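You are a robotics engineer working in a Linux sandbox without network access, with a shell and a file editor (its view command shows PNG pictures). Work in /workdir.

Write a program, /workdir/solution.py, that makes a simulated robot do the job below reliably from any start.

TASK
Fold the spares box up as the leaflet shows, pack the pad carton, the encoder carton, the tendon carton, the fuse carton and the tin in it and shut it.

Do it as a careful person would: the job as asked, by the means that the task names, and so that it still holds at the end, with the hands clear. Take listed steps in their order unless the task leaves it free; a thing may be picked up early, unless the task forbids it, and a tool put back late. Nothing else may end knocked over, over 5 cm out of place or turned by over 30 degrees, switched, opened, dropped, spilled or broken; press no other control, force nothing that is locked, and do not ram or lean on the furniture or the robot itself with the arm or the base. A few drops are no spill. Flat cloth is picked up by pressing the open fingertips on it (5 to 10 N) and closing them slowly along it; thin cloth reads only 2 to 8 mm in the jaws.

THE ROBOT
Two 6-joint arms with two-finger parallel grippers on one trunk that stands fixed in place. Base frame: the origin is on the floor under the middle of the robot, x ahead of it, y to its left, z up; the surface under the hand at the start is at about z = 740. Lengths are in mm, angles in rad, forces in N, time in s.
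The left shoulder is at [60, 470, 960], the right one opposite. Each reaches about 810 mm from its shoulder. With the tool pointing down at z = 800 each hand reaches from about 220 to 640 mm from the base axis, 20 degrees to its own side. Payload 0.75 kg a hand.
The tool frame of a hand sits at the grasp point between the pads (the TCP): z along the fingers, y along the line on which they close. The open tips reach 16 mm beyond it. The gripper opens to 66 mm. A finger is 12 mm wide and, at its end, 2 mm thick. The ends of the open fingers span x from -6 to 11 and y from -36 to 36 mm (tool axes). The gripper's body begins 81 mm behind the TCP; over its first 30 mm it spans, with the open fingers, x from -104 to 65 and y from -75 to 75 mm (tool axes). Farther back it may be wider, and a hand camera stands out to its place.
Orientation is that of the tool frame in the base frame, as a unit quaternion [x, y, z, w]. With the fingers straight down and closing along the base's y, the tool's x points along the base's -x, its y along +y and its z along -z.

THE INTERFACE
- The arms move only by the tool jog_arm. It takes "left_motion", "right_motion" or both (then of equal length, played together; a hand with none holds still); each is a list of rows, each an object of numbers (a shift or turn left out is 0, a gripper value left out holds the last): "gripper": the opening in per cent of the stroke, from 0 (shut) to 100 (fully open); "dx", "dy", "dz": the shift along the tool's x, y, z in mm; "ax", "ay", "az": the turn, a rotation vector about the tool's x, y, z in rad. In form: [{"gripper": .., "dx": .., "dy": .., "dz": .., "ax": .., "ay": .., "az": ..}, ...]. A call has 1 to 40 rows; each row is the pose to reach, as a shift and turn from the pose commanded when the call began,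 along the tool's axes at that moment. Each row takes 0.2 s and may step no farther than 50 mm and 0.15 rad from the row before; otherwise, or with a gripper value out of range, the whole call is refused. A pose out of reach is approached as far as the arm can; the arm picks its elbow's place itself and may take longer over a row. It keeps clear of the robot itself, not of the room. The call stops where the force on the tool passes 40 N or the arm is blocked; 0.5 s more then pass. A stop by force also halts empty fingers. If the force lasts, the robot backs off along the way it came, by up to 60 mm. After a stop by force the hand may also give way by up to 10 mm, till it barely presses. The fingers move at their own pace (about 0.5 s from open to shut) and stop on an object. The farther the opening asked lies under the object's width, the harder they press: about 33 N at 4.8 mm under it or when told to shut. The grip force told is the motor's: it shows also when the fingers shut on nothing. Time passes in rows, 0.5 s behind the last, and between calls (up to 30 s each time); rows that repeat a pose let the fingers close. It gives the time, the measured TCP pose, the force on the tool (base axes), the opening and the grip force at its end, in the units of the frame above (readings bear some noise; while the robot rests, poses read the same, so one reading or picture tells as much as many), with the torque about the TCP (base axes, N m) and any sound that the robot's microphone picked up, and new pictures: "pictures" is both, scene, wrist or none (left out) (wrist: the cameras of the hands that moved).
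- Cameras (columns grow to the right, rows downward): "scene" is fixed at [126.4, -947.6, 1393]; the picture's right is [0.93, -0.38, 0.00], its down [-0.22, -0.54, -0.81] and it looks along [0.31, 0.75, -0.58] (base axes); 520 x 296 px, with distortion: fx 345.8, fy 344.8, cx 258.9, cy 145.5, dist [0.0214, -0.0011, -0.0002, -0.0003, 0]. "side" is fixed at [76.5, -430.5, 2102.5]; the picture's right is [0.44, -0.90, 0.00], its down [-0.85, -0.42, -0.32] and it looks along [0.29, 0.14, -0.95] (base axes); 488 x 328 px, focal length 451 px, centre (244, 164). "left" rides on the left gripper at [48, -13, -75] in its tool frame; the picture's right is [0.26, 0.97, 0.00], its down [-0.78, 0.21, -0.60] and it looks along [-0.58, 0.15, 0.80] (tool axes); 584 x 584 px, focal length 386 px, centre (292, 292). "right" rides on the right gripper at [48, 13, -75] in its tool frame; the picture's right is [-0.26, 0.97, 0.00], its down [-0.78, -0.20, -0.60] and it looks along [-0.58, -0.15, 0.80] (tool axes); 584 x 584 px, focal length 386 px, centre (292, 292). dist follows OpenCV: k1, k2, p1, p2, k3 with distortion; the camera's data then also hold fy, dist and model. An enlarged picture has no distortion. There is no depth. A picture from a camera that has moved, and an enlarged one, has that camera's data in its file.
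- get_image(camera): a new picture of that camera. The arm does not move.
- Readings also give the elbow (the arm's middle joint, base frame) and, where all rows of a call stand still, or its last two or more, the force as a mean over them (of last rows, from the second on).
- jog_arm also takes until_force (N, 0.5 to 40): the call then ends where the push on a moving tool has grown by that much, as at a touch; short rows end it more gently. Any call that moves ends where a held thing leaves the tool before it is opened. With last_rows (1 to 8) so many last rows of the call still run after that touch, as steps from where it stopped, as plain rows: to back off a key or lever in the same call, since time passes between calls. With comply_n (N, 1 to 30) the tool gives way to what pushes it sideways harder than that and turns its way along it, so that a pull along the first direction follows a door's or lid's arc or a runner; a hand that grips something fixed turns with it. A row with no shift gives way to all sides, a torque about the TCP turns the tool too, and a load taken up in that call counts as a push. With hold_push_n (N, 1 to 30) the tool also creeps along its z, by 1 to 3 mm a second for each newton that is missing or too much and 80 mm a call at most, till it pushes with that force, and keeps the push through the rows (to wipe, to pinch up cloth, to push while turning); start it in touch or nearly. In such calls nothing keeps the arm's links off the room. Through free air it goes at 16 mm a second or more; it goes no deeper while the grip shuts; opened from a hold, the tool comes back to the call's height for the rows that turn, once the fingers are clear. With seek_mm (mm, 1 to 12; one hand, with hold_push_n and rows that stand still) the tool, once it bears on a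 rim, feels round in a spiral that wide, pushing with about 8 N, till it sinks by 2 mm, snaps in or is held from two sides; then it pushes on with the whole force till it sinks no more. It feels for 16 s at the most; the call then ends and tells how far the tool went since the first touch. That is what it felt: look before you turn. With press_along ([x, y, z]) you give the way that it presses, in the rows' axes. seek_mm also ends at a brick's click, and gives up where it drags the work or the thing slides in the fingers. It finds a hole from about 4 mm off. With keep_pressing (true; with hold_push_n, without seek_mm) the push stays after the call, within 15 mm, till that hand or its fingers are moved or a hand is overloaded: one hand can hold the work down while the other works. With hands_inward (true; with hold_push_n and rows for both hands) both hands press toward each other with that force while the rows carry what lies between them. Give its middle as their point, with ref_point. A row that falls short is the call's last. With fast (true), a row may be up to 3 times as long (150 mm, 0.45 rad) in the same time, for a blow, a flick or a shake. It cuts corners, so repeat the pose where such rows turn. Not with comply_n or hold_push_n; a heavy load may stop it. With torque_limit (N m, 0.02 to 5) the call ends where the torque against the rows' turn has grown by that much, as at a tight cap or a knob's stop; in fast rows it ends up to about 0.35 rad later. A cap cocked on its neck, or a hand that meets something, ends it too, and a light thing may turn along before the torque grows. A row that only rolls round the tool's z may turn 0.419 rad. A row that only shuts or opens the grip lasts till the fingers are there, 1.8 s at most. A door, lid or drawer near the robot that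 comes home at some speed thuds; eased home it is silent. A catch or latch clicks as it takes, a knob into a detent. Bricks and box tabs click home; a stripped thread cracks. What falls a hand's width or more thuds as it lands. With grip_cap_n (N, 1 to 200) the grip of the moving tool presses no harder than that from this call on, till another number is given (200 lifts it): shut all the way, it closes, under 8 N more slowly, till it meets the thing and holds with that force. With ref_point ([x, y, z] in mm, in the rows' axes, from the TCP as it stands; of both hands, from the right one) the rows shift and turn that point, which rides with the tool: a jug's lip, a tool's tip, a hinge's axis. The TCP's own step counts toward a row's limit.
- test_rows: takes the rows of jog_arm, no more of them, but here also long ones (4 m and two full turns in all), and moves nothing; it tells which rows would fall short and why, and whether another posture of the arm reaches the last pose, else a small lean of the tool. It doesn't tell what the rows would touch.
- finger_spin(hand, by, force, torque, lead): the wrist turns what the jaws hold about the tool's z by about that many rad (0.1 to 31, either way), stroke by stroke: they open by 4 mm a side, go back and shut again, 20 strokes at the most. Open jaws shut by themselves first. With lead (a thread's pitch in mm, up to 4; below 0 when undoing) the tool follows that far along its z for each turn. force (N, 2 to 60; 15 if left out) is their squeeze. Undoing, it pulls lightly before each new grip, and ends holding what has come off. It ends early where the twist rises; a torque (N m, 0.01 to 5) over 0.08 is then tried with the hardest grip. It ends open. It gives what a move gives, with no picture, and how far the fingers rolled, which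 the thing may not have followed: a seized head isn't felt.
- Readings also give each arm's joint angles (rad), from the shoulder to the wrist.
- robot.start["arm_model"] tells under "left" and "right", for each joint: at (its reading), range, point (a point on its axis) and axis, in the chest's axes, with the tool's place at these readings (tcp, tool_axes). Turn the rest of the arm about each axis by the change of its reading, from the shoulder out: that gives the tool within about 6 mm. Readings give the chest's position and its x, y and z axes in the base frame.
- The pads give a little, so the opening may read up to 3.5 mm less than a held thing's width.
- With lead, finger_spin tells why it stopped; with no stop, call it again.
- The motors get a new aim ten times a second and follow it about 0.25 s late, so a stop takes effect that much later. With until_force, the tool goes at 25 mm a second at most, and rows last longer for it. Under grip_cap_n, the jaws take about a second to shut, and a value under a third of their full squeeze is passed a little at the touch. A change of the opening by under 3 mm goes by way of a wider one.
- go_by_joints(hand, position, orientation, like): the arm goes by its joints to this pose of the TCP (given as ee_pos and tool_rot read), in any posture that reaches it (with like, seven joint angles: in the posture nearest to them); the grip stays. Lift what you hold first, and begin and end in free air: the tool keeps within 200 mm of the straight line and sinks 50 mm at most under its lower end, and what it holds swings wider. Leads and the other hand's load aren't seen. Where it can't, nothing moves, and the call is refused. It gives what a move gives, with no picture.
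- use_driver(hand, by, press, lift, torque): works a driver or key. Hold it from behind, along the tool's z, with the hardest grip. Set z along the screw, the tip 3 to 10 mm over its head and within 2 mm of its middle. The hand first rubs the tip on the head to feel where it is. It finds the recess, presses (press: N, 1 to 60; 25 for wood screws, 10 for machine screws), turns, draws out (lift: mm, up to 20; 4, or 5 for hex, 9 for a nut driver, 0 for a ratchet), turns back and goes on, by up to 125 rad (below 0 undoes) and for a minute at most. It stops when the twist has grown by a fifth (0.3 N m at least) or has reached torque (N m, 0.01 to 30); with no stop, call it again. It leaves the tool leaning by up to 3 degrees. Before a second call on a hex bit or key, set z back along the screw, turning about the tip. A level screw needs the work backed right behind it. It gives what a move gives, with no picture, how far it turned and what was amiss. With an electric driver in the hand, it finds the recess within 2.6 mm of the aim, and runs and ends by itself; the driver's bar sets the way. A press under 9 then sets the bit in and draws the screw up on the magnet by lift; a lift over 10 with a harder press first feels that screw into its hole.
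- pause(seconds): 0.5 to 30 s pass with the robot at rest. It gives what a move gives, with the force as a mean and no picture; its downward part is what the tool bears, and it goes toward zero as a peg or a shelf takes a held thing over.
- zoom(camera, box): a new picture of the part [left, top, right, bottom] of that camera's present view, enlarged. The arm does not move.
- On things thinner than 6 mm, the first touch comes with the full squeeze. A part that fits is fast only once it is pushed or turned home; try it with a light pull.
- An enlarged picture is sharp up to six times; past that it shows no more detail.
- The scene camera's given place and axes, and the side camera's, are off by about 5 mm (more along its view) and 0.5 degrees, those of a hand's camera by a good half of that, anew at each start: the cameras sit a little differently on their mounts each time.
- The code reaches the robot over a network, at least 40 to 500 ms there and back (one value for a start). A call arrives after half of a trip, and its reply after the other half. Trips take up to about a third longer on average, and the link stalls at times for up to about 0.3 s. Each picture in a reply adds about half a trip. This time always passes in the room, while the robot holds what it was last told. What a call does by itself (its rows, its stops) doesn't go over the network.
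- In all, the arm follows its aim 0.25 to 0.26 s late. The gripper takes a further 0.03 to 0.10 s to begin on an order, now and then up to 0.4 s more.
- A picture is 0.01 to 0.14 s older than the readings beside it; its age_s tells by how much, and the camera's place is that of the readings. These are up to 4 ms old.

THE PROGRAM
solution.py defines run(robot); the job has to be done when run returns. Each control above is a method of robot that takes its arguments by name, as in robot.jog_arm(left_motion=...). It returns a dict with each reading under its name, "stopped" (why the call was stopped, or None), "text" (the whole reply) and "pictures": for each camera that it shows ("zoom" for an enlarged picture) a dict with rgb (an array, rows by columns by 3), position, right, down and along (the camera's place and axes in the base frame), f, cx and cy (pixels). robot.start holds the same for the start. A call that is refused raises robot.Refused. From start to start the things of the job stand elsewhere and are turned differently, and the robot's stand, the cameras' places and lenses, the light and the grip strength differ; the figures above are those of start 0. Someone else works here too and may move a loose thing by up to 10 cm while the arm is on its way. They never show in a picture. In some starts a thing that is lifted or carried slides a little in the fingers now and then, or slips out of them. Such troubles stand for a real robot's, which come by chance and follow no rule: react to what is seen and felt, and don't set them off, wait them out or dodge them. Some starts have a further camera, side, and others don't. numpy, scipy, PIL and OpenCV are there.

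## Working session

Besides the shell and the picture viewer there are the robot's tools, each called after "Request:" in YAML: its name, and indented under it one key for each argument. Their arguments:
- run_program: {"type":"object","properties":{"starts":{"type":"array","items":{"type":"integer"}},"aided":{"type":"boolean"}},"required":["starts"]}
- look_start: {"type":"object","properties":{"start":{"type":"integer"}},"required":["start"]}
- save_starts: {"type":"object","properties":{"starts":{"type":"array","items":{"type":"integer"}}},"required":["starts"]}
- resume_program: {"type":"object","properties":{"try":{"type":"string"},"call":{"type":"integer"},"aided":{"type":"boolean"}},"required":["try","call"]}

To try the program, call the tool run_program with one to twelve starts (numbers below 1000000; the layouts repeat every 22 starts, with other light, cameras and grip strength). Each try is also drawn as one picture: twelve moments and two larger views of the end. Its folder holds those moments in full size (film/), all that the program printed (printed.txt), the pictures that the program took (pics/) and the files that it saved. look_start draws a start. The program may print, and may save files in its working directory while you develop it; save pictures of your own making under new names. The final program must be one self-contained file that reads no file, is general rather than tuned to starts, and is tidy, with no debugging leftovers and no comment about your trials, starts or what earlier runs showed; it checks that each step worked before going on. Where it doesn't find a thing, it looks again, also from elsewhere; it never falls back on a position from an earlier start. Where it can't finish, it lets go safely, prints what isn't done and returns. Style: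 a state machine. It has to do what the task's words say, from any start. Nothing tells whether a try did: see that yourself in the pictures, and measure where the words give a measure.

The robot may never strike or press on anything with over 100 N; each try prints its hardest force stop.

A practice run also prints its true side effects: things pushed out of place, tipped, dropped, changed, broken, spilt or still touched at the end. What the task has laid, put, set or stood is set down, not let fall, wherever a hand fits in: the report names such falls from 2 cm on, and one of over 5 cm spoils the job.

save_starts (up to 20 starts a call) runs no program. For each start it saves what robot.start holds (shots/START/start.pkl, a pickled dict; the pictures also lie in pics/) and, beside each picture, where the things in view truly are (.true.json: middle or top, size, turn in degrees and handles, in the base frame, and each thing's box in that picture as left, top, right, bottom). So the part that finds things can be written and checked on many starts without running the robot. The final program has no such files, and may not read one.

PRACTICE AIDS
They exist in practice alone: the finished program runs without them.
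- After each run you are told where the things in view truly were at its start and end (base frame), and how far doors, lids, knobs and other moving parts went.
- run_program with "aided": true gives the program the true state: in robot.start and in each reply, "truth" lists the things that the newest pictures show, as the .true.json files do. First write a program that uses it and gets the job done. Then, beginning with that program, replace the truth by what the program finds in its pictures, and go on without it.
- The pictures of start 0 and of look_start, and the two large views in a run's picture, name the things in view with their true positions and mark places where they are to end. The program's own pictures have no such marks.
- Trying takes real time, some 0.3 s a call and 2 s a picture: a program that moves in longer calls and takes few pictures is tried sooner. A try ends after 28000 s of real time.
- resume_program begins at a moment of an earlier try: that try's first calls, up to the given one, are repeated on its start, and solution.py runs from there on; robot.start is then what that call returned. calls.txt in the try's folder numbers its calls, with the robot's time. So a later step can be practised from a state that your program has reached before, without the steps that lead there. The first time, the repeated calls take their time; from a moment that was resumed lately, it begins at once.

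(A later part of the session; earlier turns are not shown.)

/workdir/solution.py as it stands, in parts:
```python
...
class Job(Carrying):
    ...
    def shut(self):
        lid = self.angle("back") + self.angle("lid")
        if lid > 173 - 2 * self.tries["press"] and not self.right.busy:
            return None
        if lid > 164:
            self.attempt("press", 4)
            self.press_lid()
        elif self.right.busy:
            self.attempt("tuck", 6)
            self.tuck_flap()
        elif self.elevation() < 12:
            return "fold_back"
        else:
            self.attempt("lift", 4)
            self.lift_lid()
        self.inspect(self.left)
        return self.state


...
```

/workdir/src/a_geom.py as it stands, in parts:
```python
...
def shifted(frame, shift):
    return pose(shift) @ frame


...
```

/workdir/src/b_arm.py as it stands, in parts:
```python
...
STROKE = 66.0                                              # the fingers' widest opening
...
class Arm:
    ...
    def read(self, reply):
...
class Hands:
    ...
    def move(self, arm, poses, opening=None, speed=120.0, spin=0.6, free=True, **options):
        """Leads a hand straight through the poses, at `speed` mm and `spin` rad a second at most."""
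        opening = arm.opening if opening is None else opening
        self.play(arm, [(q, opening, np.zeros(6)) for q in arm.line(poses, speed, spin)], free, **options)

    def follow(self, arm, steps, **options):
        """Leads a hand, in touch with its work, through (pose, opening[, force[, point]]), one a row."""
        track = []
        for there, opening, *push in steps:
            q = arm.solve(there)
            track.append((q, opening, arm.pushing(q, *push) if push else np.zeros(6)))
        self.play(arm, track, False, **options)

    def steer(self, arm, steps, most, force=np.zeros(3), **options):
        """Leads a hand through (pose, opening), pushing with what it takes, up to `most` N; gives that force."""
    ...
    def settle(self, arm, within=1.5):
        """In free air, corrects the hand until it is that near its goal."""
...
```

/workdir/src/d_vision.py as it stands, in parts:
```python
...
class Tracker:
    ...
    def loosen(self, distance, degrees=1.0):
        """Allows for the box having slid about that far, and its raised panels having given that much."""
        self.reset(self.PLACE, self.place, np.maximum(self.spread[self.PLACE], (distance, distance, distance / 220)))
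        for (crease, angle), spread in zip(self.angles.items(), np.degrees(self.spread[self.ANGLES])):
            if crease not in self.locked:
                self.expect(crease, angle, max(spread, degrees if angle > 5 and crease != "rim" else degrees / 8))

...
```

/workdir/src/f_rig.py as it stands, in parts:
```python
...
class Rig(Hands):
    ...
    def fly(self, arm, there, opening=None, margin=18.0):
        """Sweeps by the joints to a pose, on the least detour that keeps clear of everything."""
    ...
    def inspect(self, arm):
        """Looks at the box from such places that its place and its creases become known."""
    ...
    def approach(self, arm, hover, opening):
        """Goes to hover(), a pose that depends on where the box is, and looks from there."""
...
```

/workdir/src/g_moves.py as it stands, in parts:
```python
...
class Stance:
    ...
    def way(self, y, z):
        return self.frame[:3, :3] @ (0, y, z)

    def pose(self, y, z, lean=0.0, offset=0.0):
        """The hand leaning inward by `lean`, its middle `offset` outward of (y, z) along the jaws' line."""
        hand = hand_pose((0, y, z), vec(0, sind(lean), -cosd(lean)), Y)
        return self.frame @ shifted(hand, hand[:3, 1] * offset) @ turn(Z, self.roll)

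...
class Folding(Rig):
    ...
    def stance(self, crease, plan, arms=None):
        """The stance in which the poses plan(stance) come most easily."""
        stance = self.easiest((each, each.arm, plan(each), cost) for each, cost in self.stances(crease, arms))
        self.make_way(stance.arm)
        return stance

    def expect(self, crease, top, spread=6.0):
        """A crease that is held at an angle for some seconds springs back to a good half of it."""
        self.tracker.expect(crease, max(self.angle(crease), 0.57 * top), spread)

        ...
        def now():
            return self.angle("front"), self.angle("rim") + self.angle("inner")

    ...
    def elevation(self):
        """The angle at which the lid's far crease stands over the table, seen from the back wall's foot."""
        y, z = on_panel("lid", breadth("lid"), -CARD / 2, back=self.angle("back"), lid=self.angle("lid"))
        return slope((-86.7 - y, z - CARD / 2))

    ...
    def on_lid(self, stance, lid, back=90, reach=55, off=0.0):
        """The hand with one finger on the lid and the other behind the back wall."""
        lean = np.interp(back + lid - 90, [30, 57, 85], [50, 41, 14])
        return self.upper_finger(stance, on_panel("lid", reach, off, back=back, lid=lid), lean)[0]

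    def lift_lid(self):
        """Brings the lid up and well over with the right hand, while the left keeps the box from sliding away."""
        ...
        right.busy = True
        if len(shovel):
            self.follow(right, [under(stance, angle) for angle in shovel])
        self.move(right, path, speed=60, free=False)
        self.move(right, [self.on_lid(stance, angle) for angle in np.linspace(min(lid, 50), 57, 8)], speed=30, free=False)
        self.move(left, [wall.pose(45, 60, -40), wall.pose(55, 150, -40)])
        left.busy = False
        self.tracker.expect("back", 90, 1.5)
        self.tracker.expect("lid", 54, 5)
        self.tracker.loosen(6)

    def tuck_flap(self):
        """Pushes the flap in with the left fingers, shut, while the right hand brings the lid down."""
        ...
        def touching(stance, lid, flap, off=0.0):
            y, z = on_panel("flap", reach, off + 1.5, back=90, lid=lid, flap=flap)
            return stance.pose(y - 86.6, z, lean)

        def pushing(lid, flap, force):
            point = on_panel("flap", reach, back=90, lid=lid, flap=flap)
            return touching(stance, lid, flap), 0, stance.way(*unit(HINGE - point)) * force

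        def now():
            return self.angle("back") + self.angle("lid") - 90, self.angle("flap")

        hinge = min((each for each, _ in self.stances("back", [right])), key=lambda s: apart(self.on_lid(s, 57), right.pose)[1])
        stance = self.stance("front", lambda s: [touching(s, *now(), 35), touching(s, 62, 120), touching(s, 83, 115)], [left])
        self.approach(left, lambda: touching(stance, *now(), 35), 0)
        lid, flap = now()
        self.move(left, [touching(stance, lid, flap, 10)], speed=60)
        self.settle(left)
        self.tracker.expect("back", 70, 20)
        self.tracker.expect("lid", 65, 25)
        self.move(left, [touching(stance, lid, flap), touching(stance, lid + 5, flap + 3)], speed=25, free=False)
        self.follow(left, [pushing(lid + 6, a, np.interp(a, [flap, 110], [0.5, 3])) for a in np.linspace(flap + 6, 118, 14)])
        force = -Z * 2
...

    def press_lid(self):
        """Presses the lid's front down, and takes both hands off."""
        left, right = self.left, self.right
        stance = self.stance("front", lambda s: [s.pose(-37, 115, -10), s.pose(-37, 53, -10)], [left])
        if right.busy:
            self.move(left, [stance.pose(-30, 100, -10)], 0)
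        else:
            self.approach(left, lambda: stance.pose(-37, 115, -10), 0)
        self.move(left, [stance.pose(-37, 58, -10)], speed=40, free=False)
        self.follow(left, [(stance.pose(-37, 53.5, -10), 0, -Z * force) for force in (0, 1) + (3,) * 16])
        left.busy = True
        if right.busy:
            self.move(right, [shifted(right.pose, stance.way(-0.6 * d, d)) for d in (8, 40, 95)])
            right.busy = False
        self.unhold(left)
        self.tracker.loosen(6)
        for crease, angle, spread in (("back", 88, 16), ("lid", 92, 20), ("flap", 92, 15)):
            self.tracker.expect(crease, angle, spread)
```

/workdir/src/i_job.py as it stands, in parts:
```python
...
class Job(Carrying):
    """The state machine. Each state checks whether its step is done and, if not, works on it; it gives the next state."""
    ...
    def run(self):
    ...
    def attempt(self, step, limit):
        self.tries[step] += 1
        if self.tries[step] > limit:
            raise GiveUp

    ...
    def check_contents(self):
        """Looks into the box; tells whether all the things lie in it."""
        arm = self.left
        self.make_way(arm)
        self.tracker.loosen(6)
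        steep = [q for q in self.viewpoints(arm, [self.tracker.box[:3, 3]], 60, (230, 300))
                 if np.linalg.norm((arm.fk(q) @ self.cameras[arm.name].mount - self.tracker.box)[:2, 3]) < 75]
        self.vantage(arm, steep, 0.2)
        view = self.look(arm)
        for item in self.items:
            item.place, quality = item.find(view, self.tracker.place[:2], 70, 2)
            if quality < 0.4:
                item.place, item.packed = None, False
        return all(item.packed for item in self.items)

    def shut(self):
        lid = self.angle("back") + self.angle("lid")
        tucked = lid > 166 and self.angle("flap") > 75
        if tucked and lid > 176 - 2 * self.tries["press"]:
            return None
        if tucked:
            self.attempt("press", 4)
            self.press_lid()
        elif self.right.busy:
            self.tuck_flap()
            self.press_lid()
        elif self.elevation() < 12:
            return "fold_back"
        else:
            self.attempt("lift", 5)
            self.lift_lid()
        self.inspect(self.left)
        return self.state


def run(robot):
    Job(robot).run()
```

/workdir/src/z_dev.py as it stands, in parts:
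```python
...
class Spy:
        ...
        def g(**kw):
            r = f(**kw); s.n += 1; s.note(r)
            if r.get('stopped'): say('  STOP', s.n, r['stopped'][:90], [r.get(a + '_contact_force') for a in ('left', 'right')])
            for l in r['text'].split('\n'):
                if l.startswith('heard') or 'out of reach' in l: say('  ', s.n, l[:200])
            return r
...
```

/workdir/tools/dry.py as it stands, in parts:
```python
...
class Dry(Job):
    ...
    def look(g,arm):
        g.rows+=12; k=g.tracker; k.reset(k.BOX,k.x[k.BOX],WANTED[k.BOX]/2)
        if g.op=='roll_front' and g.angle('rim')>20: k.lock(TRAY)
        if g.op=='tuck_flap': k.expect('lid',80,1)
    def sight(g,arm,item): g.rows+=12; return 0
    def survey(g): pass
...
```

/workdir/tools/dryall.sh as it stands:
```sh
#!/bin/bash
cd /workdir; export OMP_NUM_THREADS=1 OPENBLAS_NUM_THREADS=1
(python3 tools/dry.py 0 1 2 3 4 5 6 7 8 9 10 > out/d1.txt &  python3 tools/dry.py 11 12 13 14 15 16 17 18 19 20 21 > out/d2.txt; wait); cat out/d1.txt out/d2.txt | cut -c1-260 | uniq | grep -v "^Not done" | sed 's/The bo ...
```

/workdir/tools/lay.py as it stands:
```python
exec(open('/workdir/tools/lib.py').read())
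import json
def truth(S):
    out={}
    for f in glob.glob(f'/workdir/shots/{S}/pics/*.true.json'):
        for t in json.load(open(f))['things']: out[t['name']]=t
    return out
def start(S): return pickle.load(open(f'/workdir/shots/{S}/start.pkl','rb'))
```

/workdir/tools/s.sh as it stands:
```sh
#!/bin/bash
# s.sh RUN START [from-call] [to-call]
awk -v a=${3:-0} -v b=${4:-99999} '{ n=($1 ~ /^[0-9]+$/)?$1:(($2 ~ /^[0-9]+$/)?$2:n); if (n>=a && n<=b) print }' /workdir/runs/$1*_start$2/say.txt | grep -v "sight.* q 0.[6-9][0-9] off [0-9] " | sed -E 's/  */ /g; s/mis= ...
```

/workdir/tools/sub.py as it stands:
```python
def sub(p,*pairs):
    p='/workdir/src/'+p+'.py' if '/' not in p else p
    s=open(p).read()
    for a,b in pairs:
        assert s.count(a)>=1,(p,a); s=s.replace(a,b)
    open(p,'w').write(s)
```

```bash
cd /workdir; python3 - <<'E'
exec(open('/workdir/tools/sub.py').read())
s=open('src/g_moves.py').read()
i=s.index('        self.approach(left, lambda: touching(stance, *now(), 35), 0)'); j=s.index('    def press_lid')
s=s[:i]+'''        if now()[0] > 66:
            self.move(right, [self.on_lid(hinge, angle) for angle in (75, 66, 57)], speed=30, spin=0.3, free=False)
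            for crease, angle, spread in (("back", 88, 2), ("lid", 59, 5), ("flap", 60, 6)):
                self.tracker.expect(crease, angle, spread)
            self.inspect(left)
        self.approach(left, lambda: touching(stance, *now(), 35), 0)
        lid, flap = now()
        self.move(left, [touching(stance, lid, flap, 10)], speed=60)
        self.settle(left)
        self.tracker.expect("back", 70, 20)
        self.tracker.expect("lid", 65, 25)
        self.move(left, [touching(stance, lid, flap), touching(stance, lid + 5, flap + 3)], speed=25, free=False)
        self.follow(left, [pushing(lid + 6, a, np.interp(a, [flap, 110], [0.5, 3.5])) for a in np.linspace(flap + 6, 116, 14)])
        force = -Z * 2
        for angle in np.arange(79.5, lid + 7, -2.9)[::-1]:
            self.follow(left, [pushing(angle - less, 116, 3.5) for less in (1.4, 0)])
            force = self.steer(right, [(self.on_lid(hinge, angle - 1.5), STROKE)] * 2, 8, force)
        self.steer(right, [(self.on_lid(hinge, angle), STROKE) for angle in (80, 81, 82, 82)], 8, force)
        self.move(left, [shifted(left.pose, stance.way(25, 14))], speed=25, free=False)
        self.move(left, [stance.pose(35, 130, lean)])
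        self.tracker.loosen(5)
        for crease, angle, spread in (("back", 89, 2), ("lid", 83, 4), ("flap", 95, 22)):
            self.tracker.expect(crease, angle, spread)

'''+s[j:]
open('src/g_moves.py','w').write(s)
sub('g_moves',("-42, 19","-42, 24"),("[touching(s, *now(), 35), touching(s, 62, 120), touching(s, 83, 115)]","[touching(s, 54, 60, 35), touching(s, 62, 116), touching(s, 80, 116)]"),
('''        if right.busy:
            self.move(left, [stance.pose(-30, 100, -10)], 0)
        else:
            self.approach(left, lambda: stance.pose(-37, 115, -10), 0)
''','''        self.fly(left, stance.pose(-37, 115, -10), 0)
'''))
sub('i_job',('''            self.tuck_flap()
            self.press_lid()
''','''            self.attempt("tuck", 6)
            self.tuck_flap()
'''),("if tucked and lid > 176 - 2 * self.tries[\"press\"]:","if tucked and lid > 178 - 2 * self.tries[\"press\"] and not self.right.busy:"))
E
cat > ex/a.py <<'E'
VERBOSE=('withdraw','lift_lid','tuck_flap','press_lid')
STOP_AT = lambda g: g.tries[g.state] > 0 or g.tries['tuck']>2
E
./b ex/a.py 079 684
```

```text
2337 lines
```

Request:
resume_program:
  try: "079_start14"
  call: 684
  aided: true

```text
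start 14: the program ran to its end; ended at 1305 s after 52 calls; force stops 0; side effects: none; picture: runs/081_start14/film.png
truly, at the start (base frame, mm): spares box middle [352.0, -164.0, 741.0], turned -176.0 degrees; pad carton middle [352.0, 107.0, 749.0], turned 105.0 degrees; spares box inside top [352.0, -166.0, 743.0], turned -176.0 degrees; encoder carton middle [333.0, 206.0, 750.0], turned 29.0 degrees; tendon carton middle [562.0, 183.0, 749.0], turned -138.0 degrees; fuse carton middle [433.0, 133.0, 749.0], turned 119.0 degrees; tin middle [636.0, 120.0, 749.0], turned 178.0 degrees; spares box right side middle [245.0, -172.0, 741.0], turned to -0.0 degrees (shut 90.0, open 0.0); spares box front wall middle [343.0, -52.0, 741.0], turned to -0.0 degrees (shut 90.0, open 0.0); spares box right front ear middle [237.0, -60.0, 741.0], turned to -0.0 degrees (shut 90.0, open 0.0); spares box wall top middle [341.0, -23.0, 741.0], turned to -0.0 degrees (shut 90.0, open 0.0); spares box back wall middle [361.0, -276.0, 741.0], turned to -0.0 degrees (shut 90.0, open 0.0); spares box left side middle [459.0, -155.0, 741.0], turned to -0.0 degrees (shut 90.0, open 0.0); spares box inner wall middle [339.0, 5.0, 741.0], turned to -0.0 degrees (shut 90.0, open 0.0); spares box right back ear middle [254.0, -284.0, 741.0], turned to 0.0 degrees (shut 90.0, open 0.0); spares box left front ear middle [450.0, -43.0, 741.0], turned to -0.0 degrees (shut 90.0, open 0.0)
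truly, at the end (base frame, mm): spares box middle [371.0, -30.0, 741.0], turned 178.0 degrees; fuse carton middle [400.0, 17.0, 752.0], turned 0.0 degrees; spares box left back ear middle [422.0, -115.0, 767.0], turned to 89.7 degrees (shut 90.0, open 0.0); spares box left lid wing middle [448.0, -34.0, 769.0], turned to 91.0 degrees (shut 90.0, open 0.0); spares box left side middle [453.0, -32.0, 767.0], turned to 89.4 degrees (shut 90.0, open 0.0); spares box lid middle [371.0, -35.0, 789.0], turned to 92.1 degrees (shut 90.0, open 0.0); spares box back wall middle [369.0, -116.0, 767.0], turned to 90.2 degrees (shut 90.0, open 0.0); spares box wall top middle [374.0, 54.0, 793.0], turned to 75.9 degrees (shut 90.0, open 0.0); spares box left front ear middle [426.0, 52.0, 767.0], turned to 89.6 degrees (shut 90.0, open 0.0); spares box inner wall middle [374.0, 50.0, 769.0], turned to 103.0 degrees (shut 90.0, open 0.0); spares box lid flap middle [373.0, 46.0, 765.0], turned to 88.2 degrees (shut 90.0, open 0.0); spares box front wall middle [374.0, 57.0, 767.0], turned to 89.6 degrees (shut 90.0, open 0.0); spares box right lid wing middle [294.0, -30.0, 769.0], turned to 88.2 degrees (shut 90.0, open 0.0); spares box right side middle [289.0, -27.0, 767.0], turned to 89.4 degrees (shut 90.0, open 0.0); spares box right front ear middle [321.0, 55.0, 767.0], turned to 89.6 degrees (shut 90.0, open 0.0); leaflet middle [697.0, -181.0, 873.0], turned -97.0 degrees
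truly, parts that move: spares box right side turns from 90 (shut) to 0 (open) degrees: -0 at the start, -0 to 89.4 on the way, 89.4 at the end; spares box front wall turns from 90 (shut) to 0 (open) degrees: -0 at the start, -0 to 89.6 on the way, 89.6 at the end; spares box right front ear turns from 90 (shut) to 0 (open) degrees: -0 at the start, -0 to 89.6 on the way, 89.6 at the end; spares box wall top turns from 90 (shut) to 0 (open) degrees: -0 at the start, -0 to 76 on the way, 75.9 at the end; spares box back wall turns from 90 (shut) to 0 (open) degrees: -0 at the start, -0 to 90.5 on the way, 90.2 at the end; spares box left side turns from 90 (shut) to 0 (open) degrees: -0 at the start, -0 to 89.4 on the way, 89.4 at the end; spares box inner wall turns from 90 (shut) to 0 (open) degrees: -0 at the start, -0 to 103 on the way, 103 at the end; spares box right back ear turns from 90 (shut) to 0 (open) degrees: 0 at the start, 0 to 89.8 on the way, 89.7 at the end
Trouble with shutting the lid: the box does not look as it should.
```

```bash
cd /workdir; W=220 tools/s.sh 081 14 | sed -E 's/ (s[+-]|w[+-]|inner|rim|front)=[0-9.]+(\([0-9]+\))?//g; s/\[other[^]]*\]//; s/ w=[^|]*//' | grep -v "^ F" | head -60
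```

```text
684 t=1220 shut tuck_flap
 stance l front 0 0 
 685 l free  at [2.8 77.8 179.3] d [2.8 -0.5 -0.2]| back=90 lid=51 flap=57 [377, -28]
 686 look l box [378.9 -25.9 -1.3] err [1.9 2.1 -0.3] back=91 lid=50 flap=58
 687 l free  at [2.9 69.7 157.7] d [2.9 1.3 -0.3]| back=90 lid=51 flap=57 [377, -27]
 688 l free  at [1.7 69.7 157.6] d [1.7 1.3 -0.5]| back=90 lid=51 flap=57 [377, -27]
 689 l free  at [-0.2 69.9 158.3] d [-0.2 1.5 0.3]| back=90 lid=51 flap=57 [377, -27]
 690 l free  at [1.2 66. 159.6] d [1.2 -2.4 1.6]| back=90 lid=51 flap=57 [377, -27]
 691 l  at [-0.3 70.9 132.5] d [-0.3 -1.6 -1.3]| back=90 lid=55 flap=59 [377, -27]
 692 l  at [-0.4 52.8 117.4] d [-0.4 -4.2 0.9]| back=85 lid=60 flap=103 [377, -27]
 693 l  at [-0.4 52.4 112.6] d [-0.4 -6.3 0.4]| back=85 lid=62 flap=107 [377, -27]
 694 r at [2.2 -70.9 60.9] d [2.2 -4.9 -0.3]| back=84 lid=65 flap=102 [377, -29]
 695 l  at [-1.2 54.3 106.3] d [-1.2 -7.3 1.5]| back=84 lid=66 flap=102 [376, -30]
 696 r at [2.9 -65.7 60.4] d [2.9 -0.1 0.4]| back=90 lid=60 flap=113 [377, -29]
 697 l  at [-0.3 56.8 101.] d [-0.3 -7.2 3.8]| back=90 lid=62 flap=113 [377, -29]
 698 r at [2.8 -66.8 57.8] d [2.8 -1.6 -1.1]| back=88 lid=66 flap=113 [377, -29]
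 699 l  at [0.3 58.1 94.3] d [0.3 -8.1 4.7]| back=88 lid=67 flap=113 [377, -29]
 700 r at [2.1 -67.7 56.9] d [2.1 -2.9 -0.9]| back=87 lid=69 flap=110 [377, -30]
 701 l  at [0.1 59.5 87.5] d [0.1 -8.3 5.7]| back=85 lid=73 flap=109 [377, -30]
 702 r at [0.9 -66.1 56.2] d [0.9 -1.6 -0.4]| back=87 lid=73 flap=110 [377, -30]
 703 l  at [0.9 61.1 79.4] d [0.9 -8. 5.5]| back=86 lid=74 flap=110 [377, -30]
 704 r at [0.8 -63.7 56.9] d [0.8 0.6 1.5]| back=90 lid=71 flap=117 [377, -30]
 705 l  at [1. 60.9 74.3] d [1. -9.2 8.3]| back=89 lid=72 flap=116 [377, -30]
 706 r at [0.5 -61.9 56.8] d [0.5 2.2 2.6]| back=90 lid=72 flap=120 [377, -30]
 707 l  at [0.4 60.3 67.6] d [0.4 -10.3 9.6]| back=90 lid=74 flap=123 [377, -30]
 708 r at [-0.3 -62.8 54.9] d [-0.3 1.2 1.9]| back=90 lid=76 flap=123 [376, -30]
 709 r at [-0.4 -62.4 54.5] d [-0.4 1.6 2.7]| back=90 lid=77 flap=123 [376, -30]
 710 r at [-0.2 -62.3 54.] d [-0.2 1.7 2.7]| back=90 lid=78 flap=122 [376, -30]
 711 l  at [0.2 87.2 74.1] d [0.3 -1.2 -1.9]| back=90 lid=86 flap=94 [372, -31]
 712 l free  at [-0.3 120. 128.9] d [-0.3 -1.6 -1.1]| back=90 lid=86 flap=94 [372, -31]
 713 look l box [372.8 -28.9 -1.8] err [0.8 2.1 0.2] back=93(90) lid=82(86) flap=95~22(93)
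 715 look l box [373.5 -29.2 -2.] err [1.5 1.8 0.] back=93(90) lid=83(86) flap=95~22(93)
 716 look l box [373.8 -29.4 -2.] err [1.8 1.6 -0.] back=93(90) lid=83(86) flap=95~22(93)
716 t=1254 shut press_lid
 stance l front 0 0 
 717 l free  at [-0.3 46.5 116.9] d [-0.3 -3.1 1.9]| back=90 lid=87 flap=93 [372, -31]
 718 l  at [-1.7 47.1 57.9] d [-1.7 -2.5 -0.1]| back=90 lid=87 flap=92 [372, -31]
 719 l  at [-4.1 49.5 48.1] d [-4.1 -0.1 -5.4]| back=90 lid=91 flap=89 [371, -30]
 720 r free at [-1.6 -113.9 140.3] d [1. 0.4 1.5]| back=90 lid=91 flap=89 [371, -30]
 721 l at [-8.7 47.5 49.3] d [-4.4 -2.2 -2.3]| back=90 lid=92 flap=88 [371, -30]
 722 l free at [-4.8 46.2 133.2] d [-0.5 -3.5 1.7]| back=90 lid=92 flap=88 [371, -30]
 724 look l box [372.9 -29.1 -1.6] err [1.9 0.9 0.4] back=91 lid=82(92) flap=92~15(88)
 726 look l mis=[1647] box [373.2 -30. -1.8] err [2.2 0. 0.2] back=91 lid=83(92) flap=92~15(88)
726 t=1275 shut withdraw
 727 l free at [-53.8 426.1 221.] d [1.4 -1.6 1.]| back=90 lid=92 flap=88 [371, -30]
727 t=1281 shut survey
 733 look srl mis=[0, 0, 0] box [373.9 -30.3 -1.6] err [2.9 -0.3 0.4] back=90 lid=88(92) flap=76(88)~6(91)
 736 look r box [373.9 -30.3 -1.7] err [2.9 -0.3 0.3] back=90 lid=87(92) flap=77(88)
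END 736 shut t=1305 real=126 cpu=9 box [373.9 -30.3 -1.7] err [2.9 -0.3 0.3] back=90 lid=87(92) flap=77(88)
```

```bash
cd /workdir; python3 tools/rp.py 081 14 713 724 726 733; ls runs/081_start14 runs/081_start14/film
```

```text
713 True [0] err [0.8 2.1 0.2] rim=78~0.0(76) back=93~0.5(90) lid=82~0.6(86) flap=95~22.0(93)
724 True [0] err [1.9 0.9 0.4] rim=78~0.0(76) lid=82~0.7(92) flap=92~15.0(88)
726 False [1647] err [2.2 0.  0.2] rim=78~0.0(76) lid=83~0.5(92) flap=92~15.0(88)
733 True [0, 0, 0] err [ 2.9 -0.3  0.4] rim=78~0.0(76) lid=88~0.2(92) flap=76~0.3(88) w+=84~5.6(91) w-=77~1.1(88)
runs/081_start14:
calls.txt
film
film.png
log.pkl
pics
printed.txt
say.txt
snap_684_shut.pkl
snap_716_shut.pkl
snap_736_shut.pkl
solution.py

runs/081_start14/film:
00_1220s.png
01_1220s.png
02_1220s.png
03_1281s.png
04_1281s.png
05_1281s.png
06_1281s.png
07_1281s.png
08_1281s.png
09_1305s.png
10_1305s.png
11_1305s.png
```

View /workdir/out/a.png

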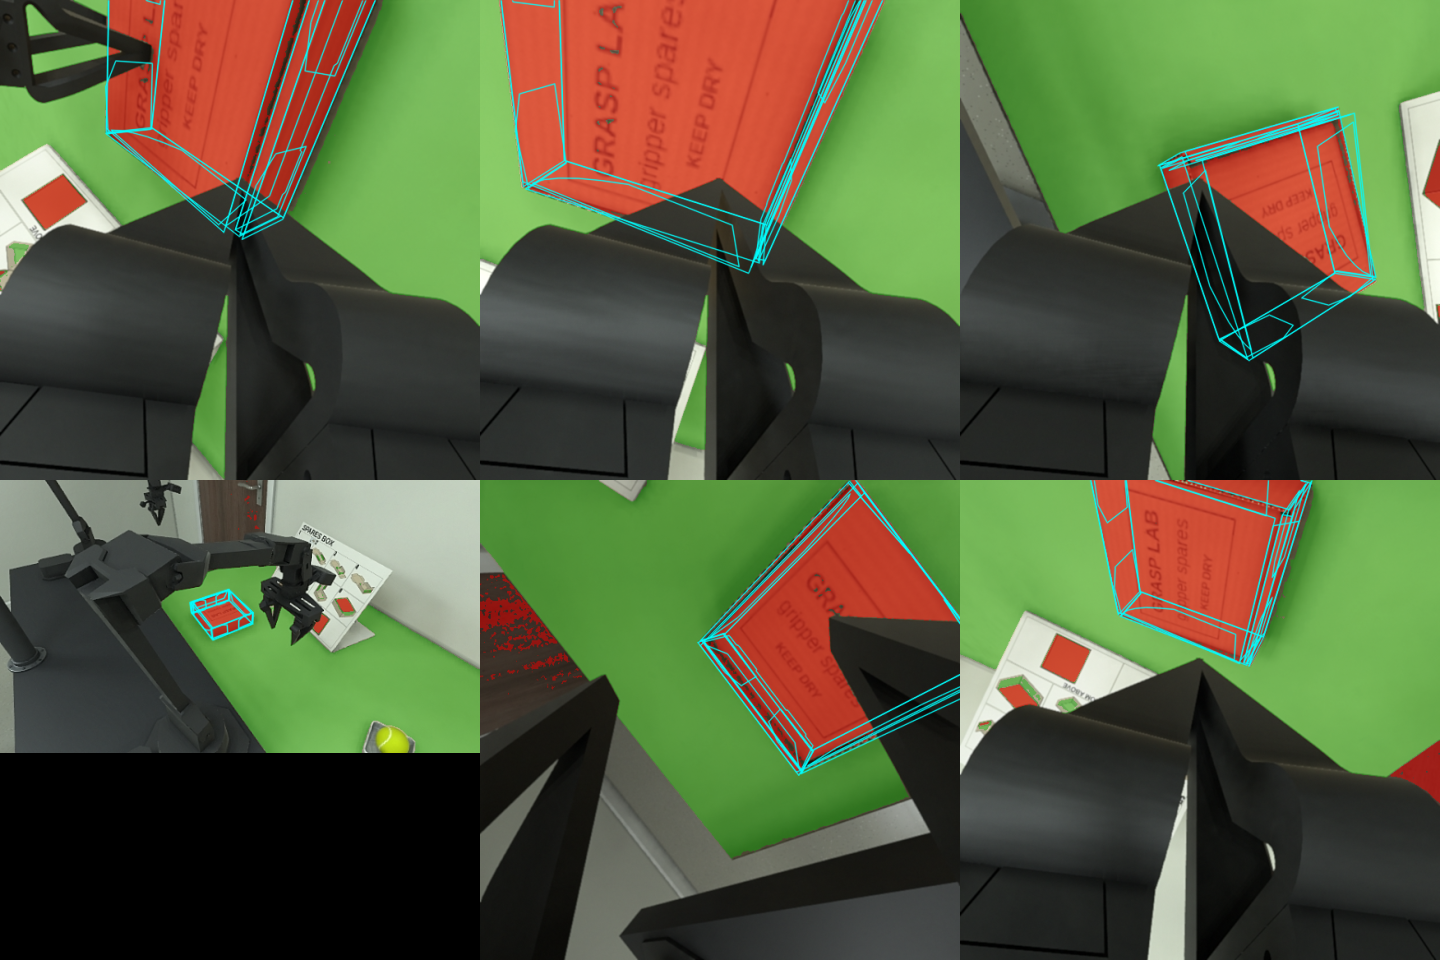

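```bash
cd /workdir; python3 - <<'E'
exec(open('/workdir/tools/sub.py').read())
s=open('src/i_job.py').read()
i=s.index('    def shut(self):'); j=s.index('def run(robot):')
s=s[:i]+'''    def shut(self):
        lid, held = self.angle("back") + self.angle("lid"), self.right.busy
        if not held and lid > 177 - 1.5 * self.tries["press"]:
            return None
        if lid > 165 and (not held or self.angle("flap") > 66):
            self.attempt("press", 4)
            self.press_lid()
            self.survey()
            return self.state
        if held:
            self.attempt("tuck", 6)
            self.tuck_flap()
        elif self.elevation() < 12:
            return "fold_back"
        else:
            self.attempt("lift", 5)
            self.lift_lid()
        self.inspect(self.left)
        return self.state


'''+s[j:]
open('src/i_job.py','w').write(s)
sub('g_moves',('''        self.tracker.loosen(6)
        for crease, angle, spread in (("back", 88, 16), ("lid", 92, 20), ("flap", 92, 15)):''','''        for crease, angle, spread in (("back", 89.5, 3), ("lid", 92, 6), ("flap", 89, 3)):'''),
('''        self.tracker.expect("lid", 54, 5)
''','''        self.tracker.expect("lid", 54, 5)
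        self.tracker.expect("flap", min(self.angle("flap"), 66), 4)
'''),("np.arange(79.5, lid + 7, -2.9)","np.arange(78, lid + 7, -2.9)"),("self.on_lid(hinge, angle - 1.5)","self.on_lid(hinge, angle)"),
("pushing(angle - less, 116, 3.5) for less in (1.4, 0)","pushing(angle - less, 116, np.interp(angle, [62, 76], [3.5, 2.5])) for less in (1.4, 0)"),
("stance.pose(-37, 53.5, -10), 0, -Z * force) for force in (0, 1) + (3,) * 16","stance.pose(-37, 53.5, -10), 0, -Z * force) for force in (0, 1) + (2.5,) * 16"))
sub('/workdir/tools/dry.py',("        if g.op=='tuck_flap': k.expect('lid',80,1)\n",""))
E
time tools/dryall.sh
```

```text
0 OK    t=990 cpu=19 moves=10 tip_up r (('side', -1), -18, 0) 44 strain 11.8 room 60 ; tip_up r (('side', -1), 0, 0) 44 strain 7.8 room 60 ; stand r (('side', -1), 0, 0) 135 strain 8.4 room 53 ; roll_front l ('front', 20, 0) 20 strain 3.4 room 4 
1 OK    t=926 cpu=18 moves=7 roll_front l ('front', 20, 0) 20 strain 3.4 room 4 
2 OK    t=956 cpu=21 moves=9 roll_front l ('front', 20, 0) 20 strain 3.4 room 4 
3 OK    t=948 cpu=20 moves=8 roll_front l ('front', 20, 0) 20 strain 3.4 room 4 
4 OK    t=924 cpu=18 moves=7 tip_up r (('side', -1), -36, 0) 26 strain 4.2 room 60 ; tip_up r (('side', -1), -36, 0) 26 strain 4.3 room 60 ; roll_front l ('front', 20, 0) 20 strain 3.4 room 4 ; raise_back r ('flap', 0, 3)  strain 0.1 room -2 
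5 OK    t=979 cpu=21 moves=8 roll_front l ('front', 20, 0) 20 strain 3.4 room 4 
6 OK    t=979 cpu=21 moves=9 roll_front l ('front', 20, 0) 20 strain 3.4 room 4 
7 OK    t=941 cpu=21 moves=8 roll_front l ('front', 20, 0) 20 strain 3.4 room 4 ; raise_back r ('flap', 0, 3)  strain 0.2 room -2 
8 OK    t=1018 cpu=22 moves=10 roll_front l ('front', 20, 0) 20 strain 3.4 room 4 
9 OK    t=930 cpu=19 moves=7 roll_front l ('front', 20, 0) 20 strain 3.4 room 4 
10 OK    t=995 cpu=21 moves=10 roll_front l ('front', 20, 0) 20 strain 3.4 room 4 
11 OK    t=944 cpu=20 moves=8 roll_front l ('front', 20, 0) 20 strain 3.4 room 4 
12 OK    t=966 cpu=19 moves=8 roll_front l ('front', 20, 0) 20 strain 3.4 room 4 
13 OK    t=985 cpu=22 moves=9 roll_front l ('front', 20, 0) 20 strain 3.4 room 4 
14 OK    t=961 cpu=20 moves=8 roll_front l ('front', 20, 0) 20 strain 3.4 room 4 
15 OK    t=981 cpu=19 moves=10 roll_front l ('front', 20, 0) 20 strain 3.4 room 4 
16 OK    t=913 cpu=17 moves=6 roll_front l ('front', 20, 0) 20 strain 3.4 room 4 
17 OK    t=913 cpu=17 moves=6 roll_front l ('front', 20, 0) 20 strain 3.4 room 4 
18 OK    t=994 cpu=31 moves=10 roll_front l ('front', 20, 0) 20 strain 3.5 room 4 
19 OK    t=944 cpu=20 moves=8 roll_front l ('front', 20, 0) 20 strain 3.4 room 4 
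20 OK    t=985 cpu=22 moves=10 roll_front l ('front', 20, 0) 20 strain 3.4 room 4 
21 OK    t=913 cpu=18 moves=6 roll_front l ('front', 20, 0) 20 strain 3.4 room 4
real	3m46.044s
user	7m17.141s
sys	0m0.447s
```

```bash
cd /workdir; cat > ex/all.py <<'E'
STOP_AT = lambda g: sum(g.tries[s] for s in Job.STEPS) > 5 or g.robot.t > 1750
E
./b ex/all.py
```

```text
2337 lines
```

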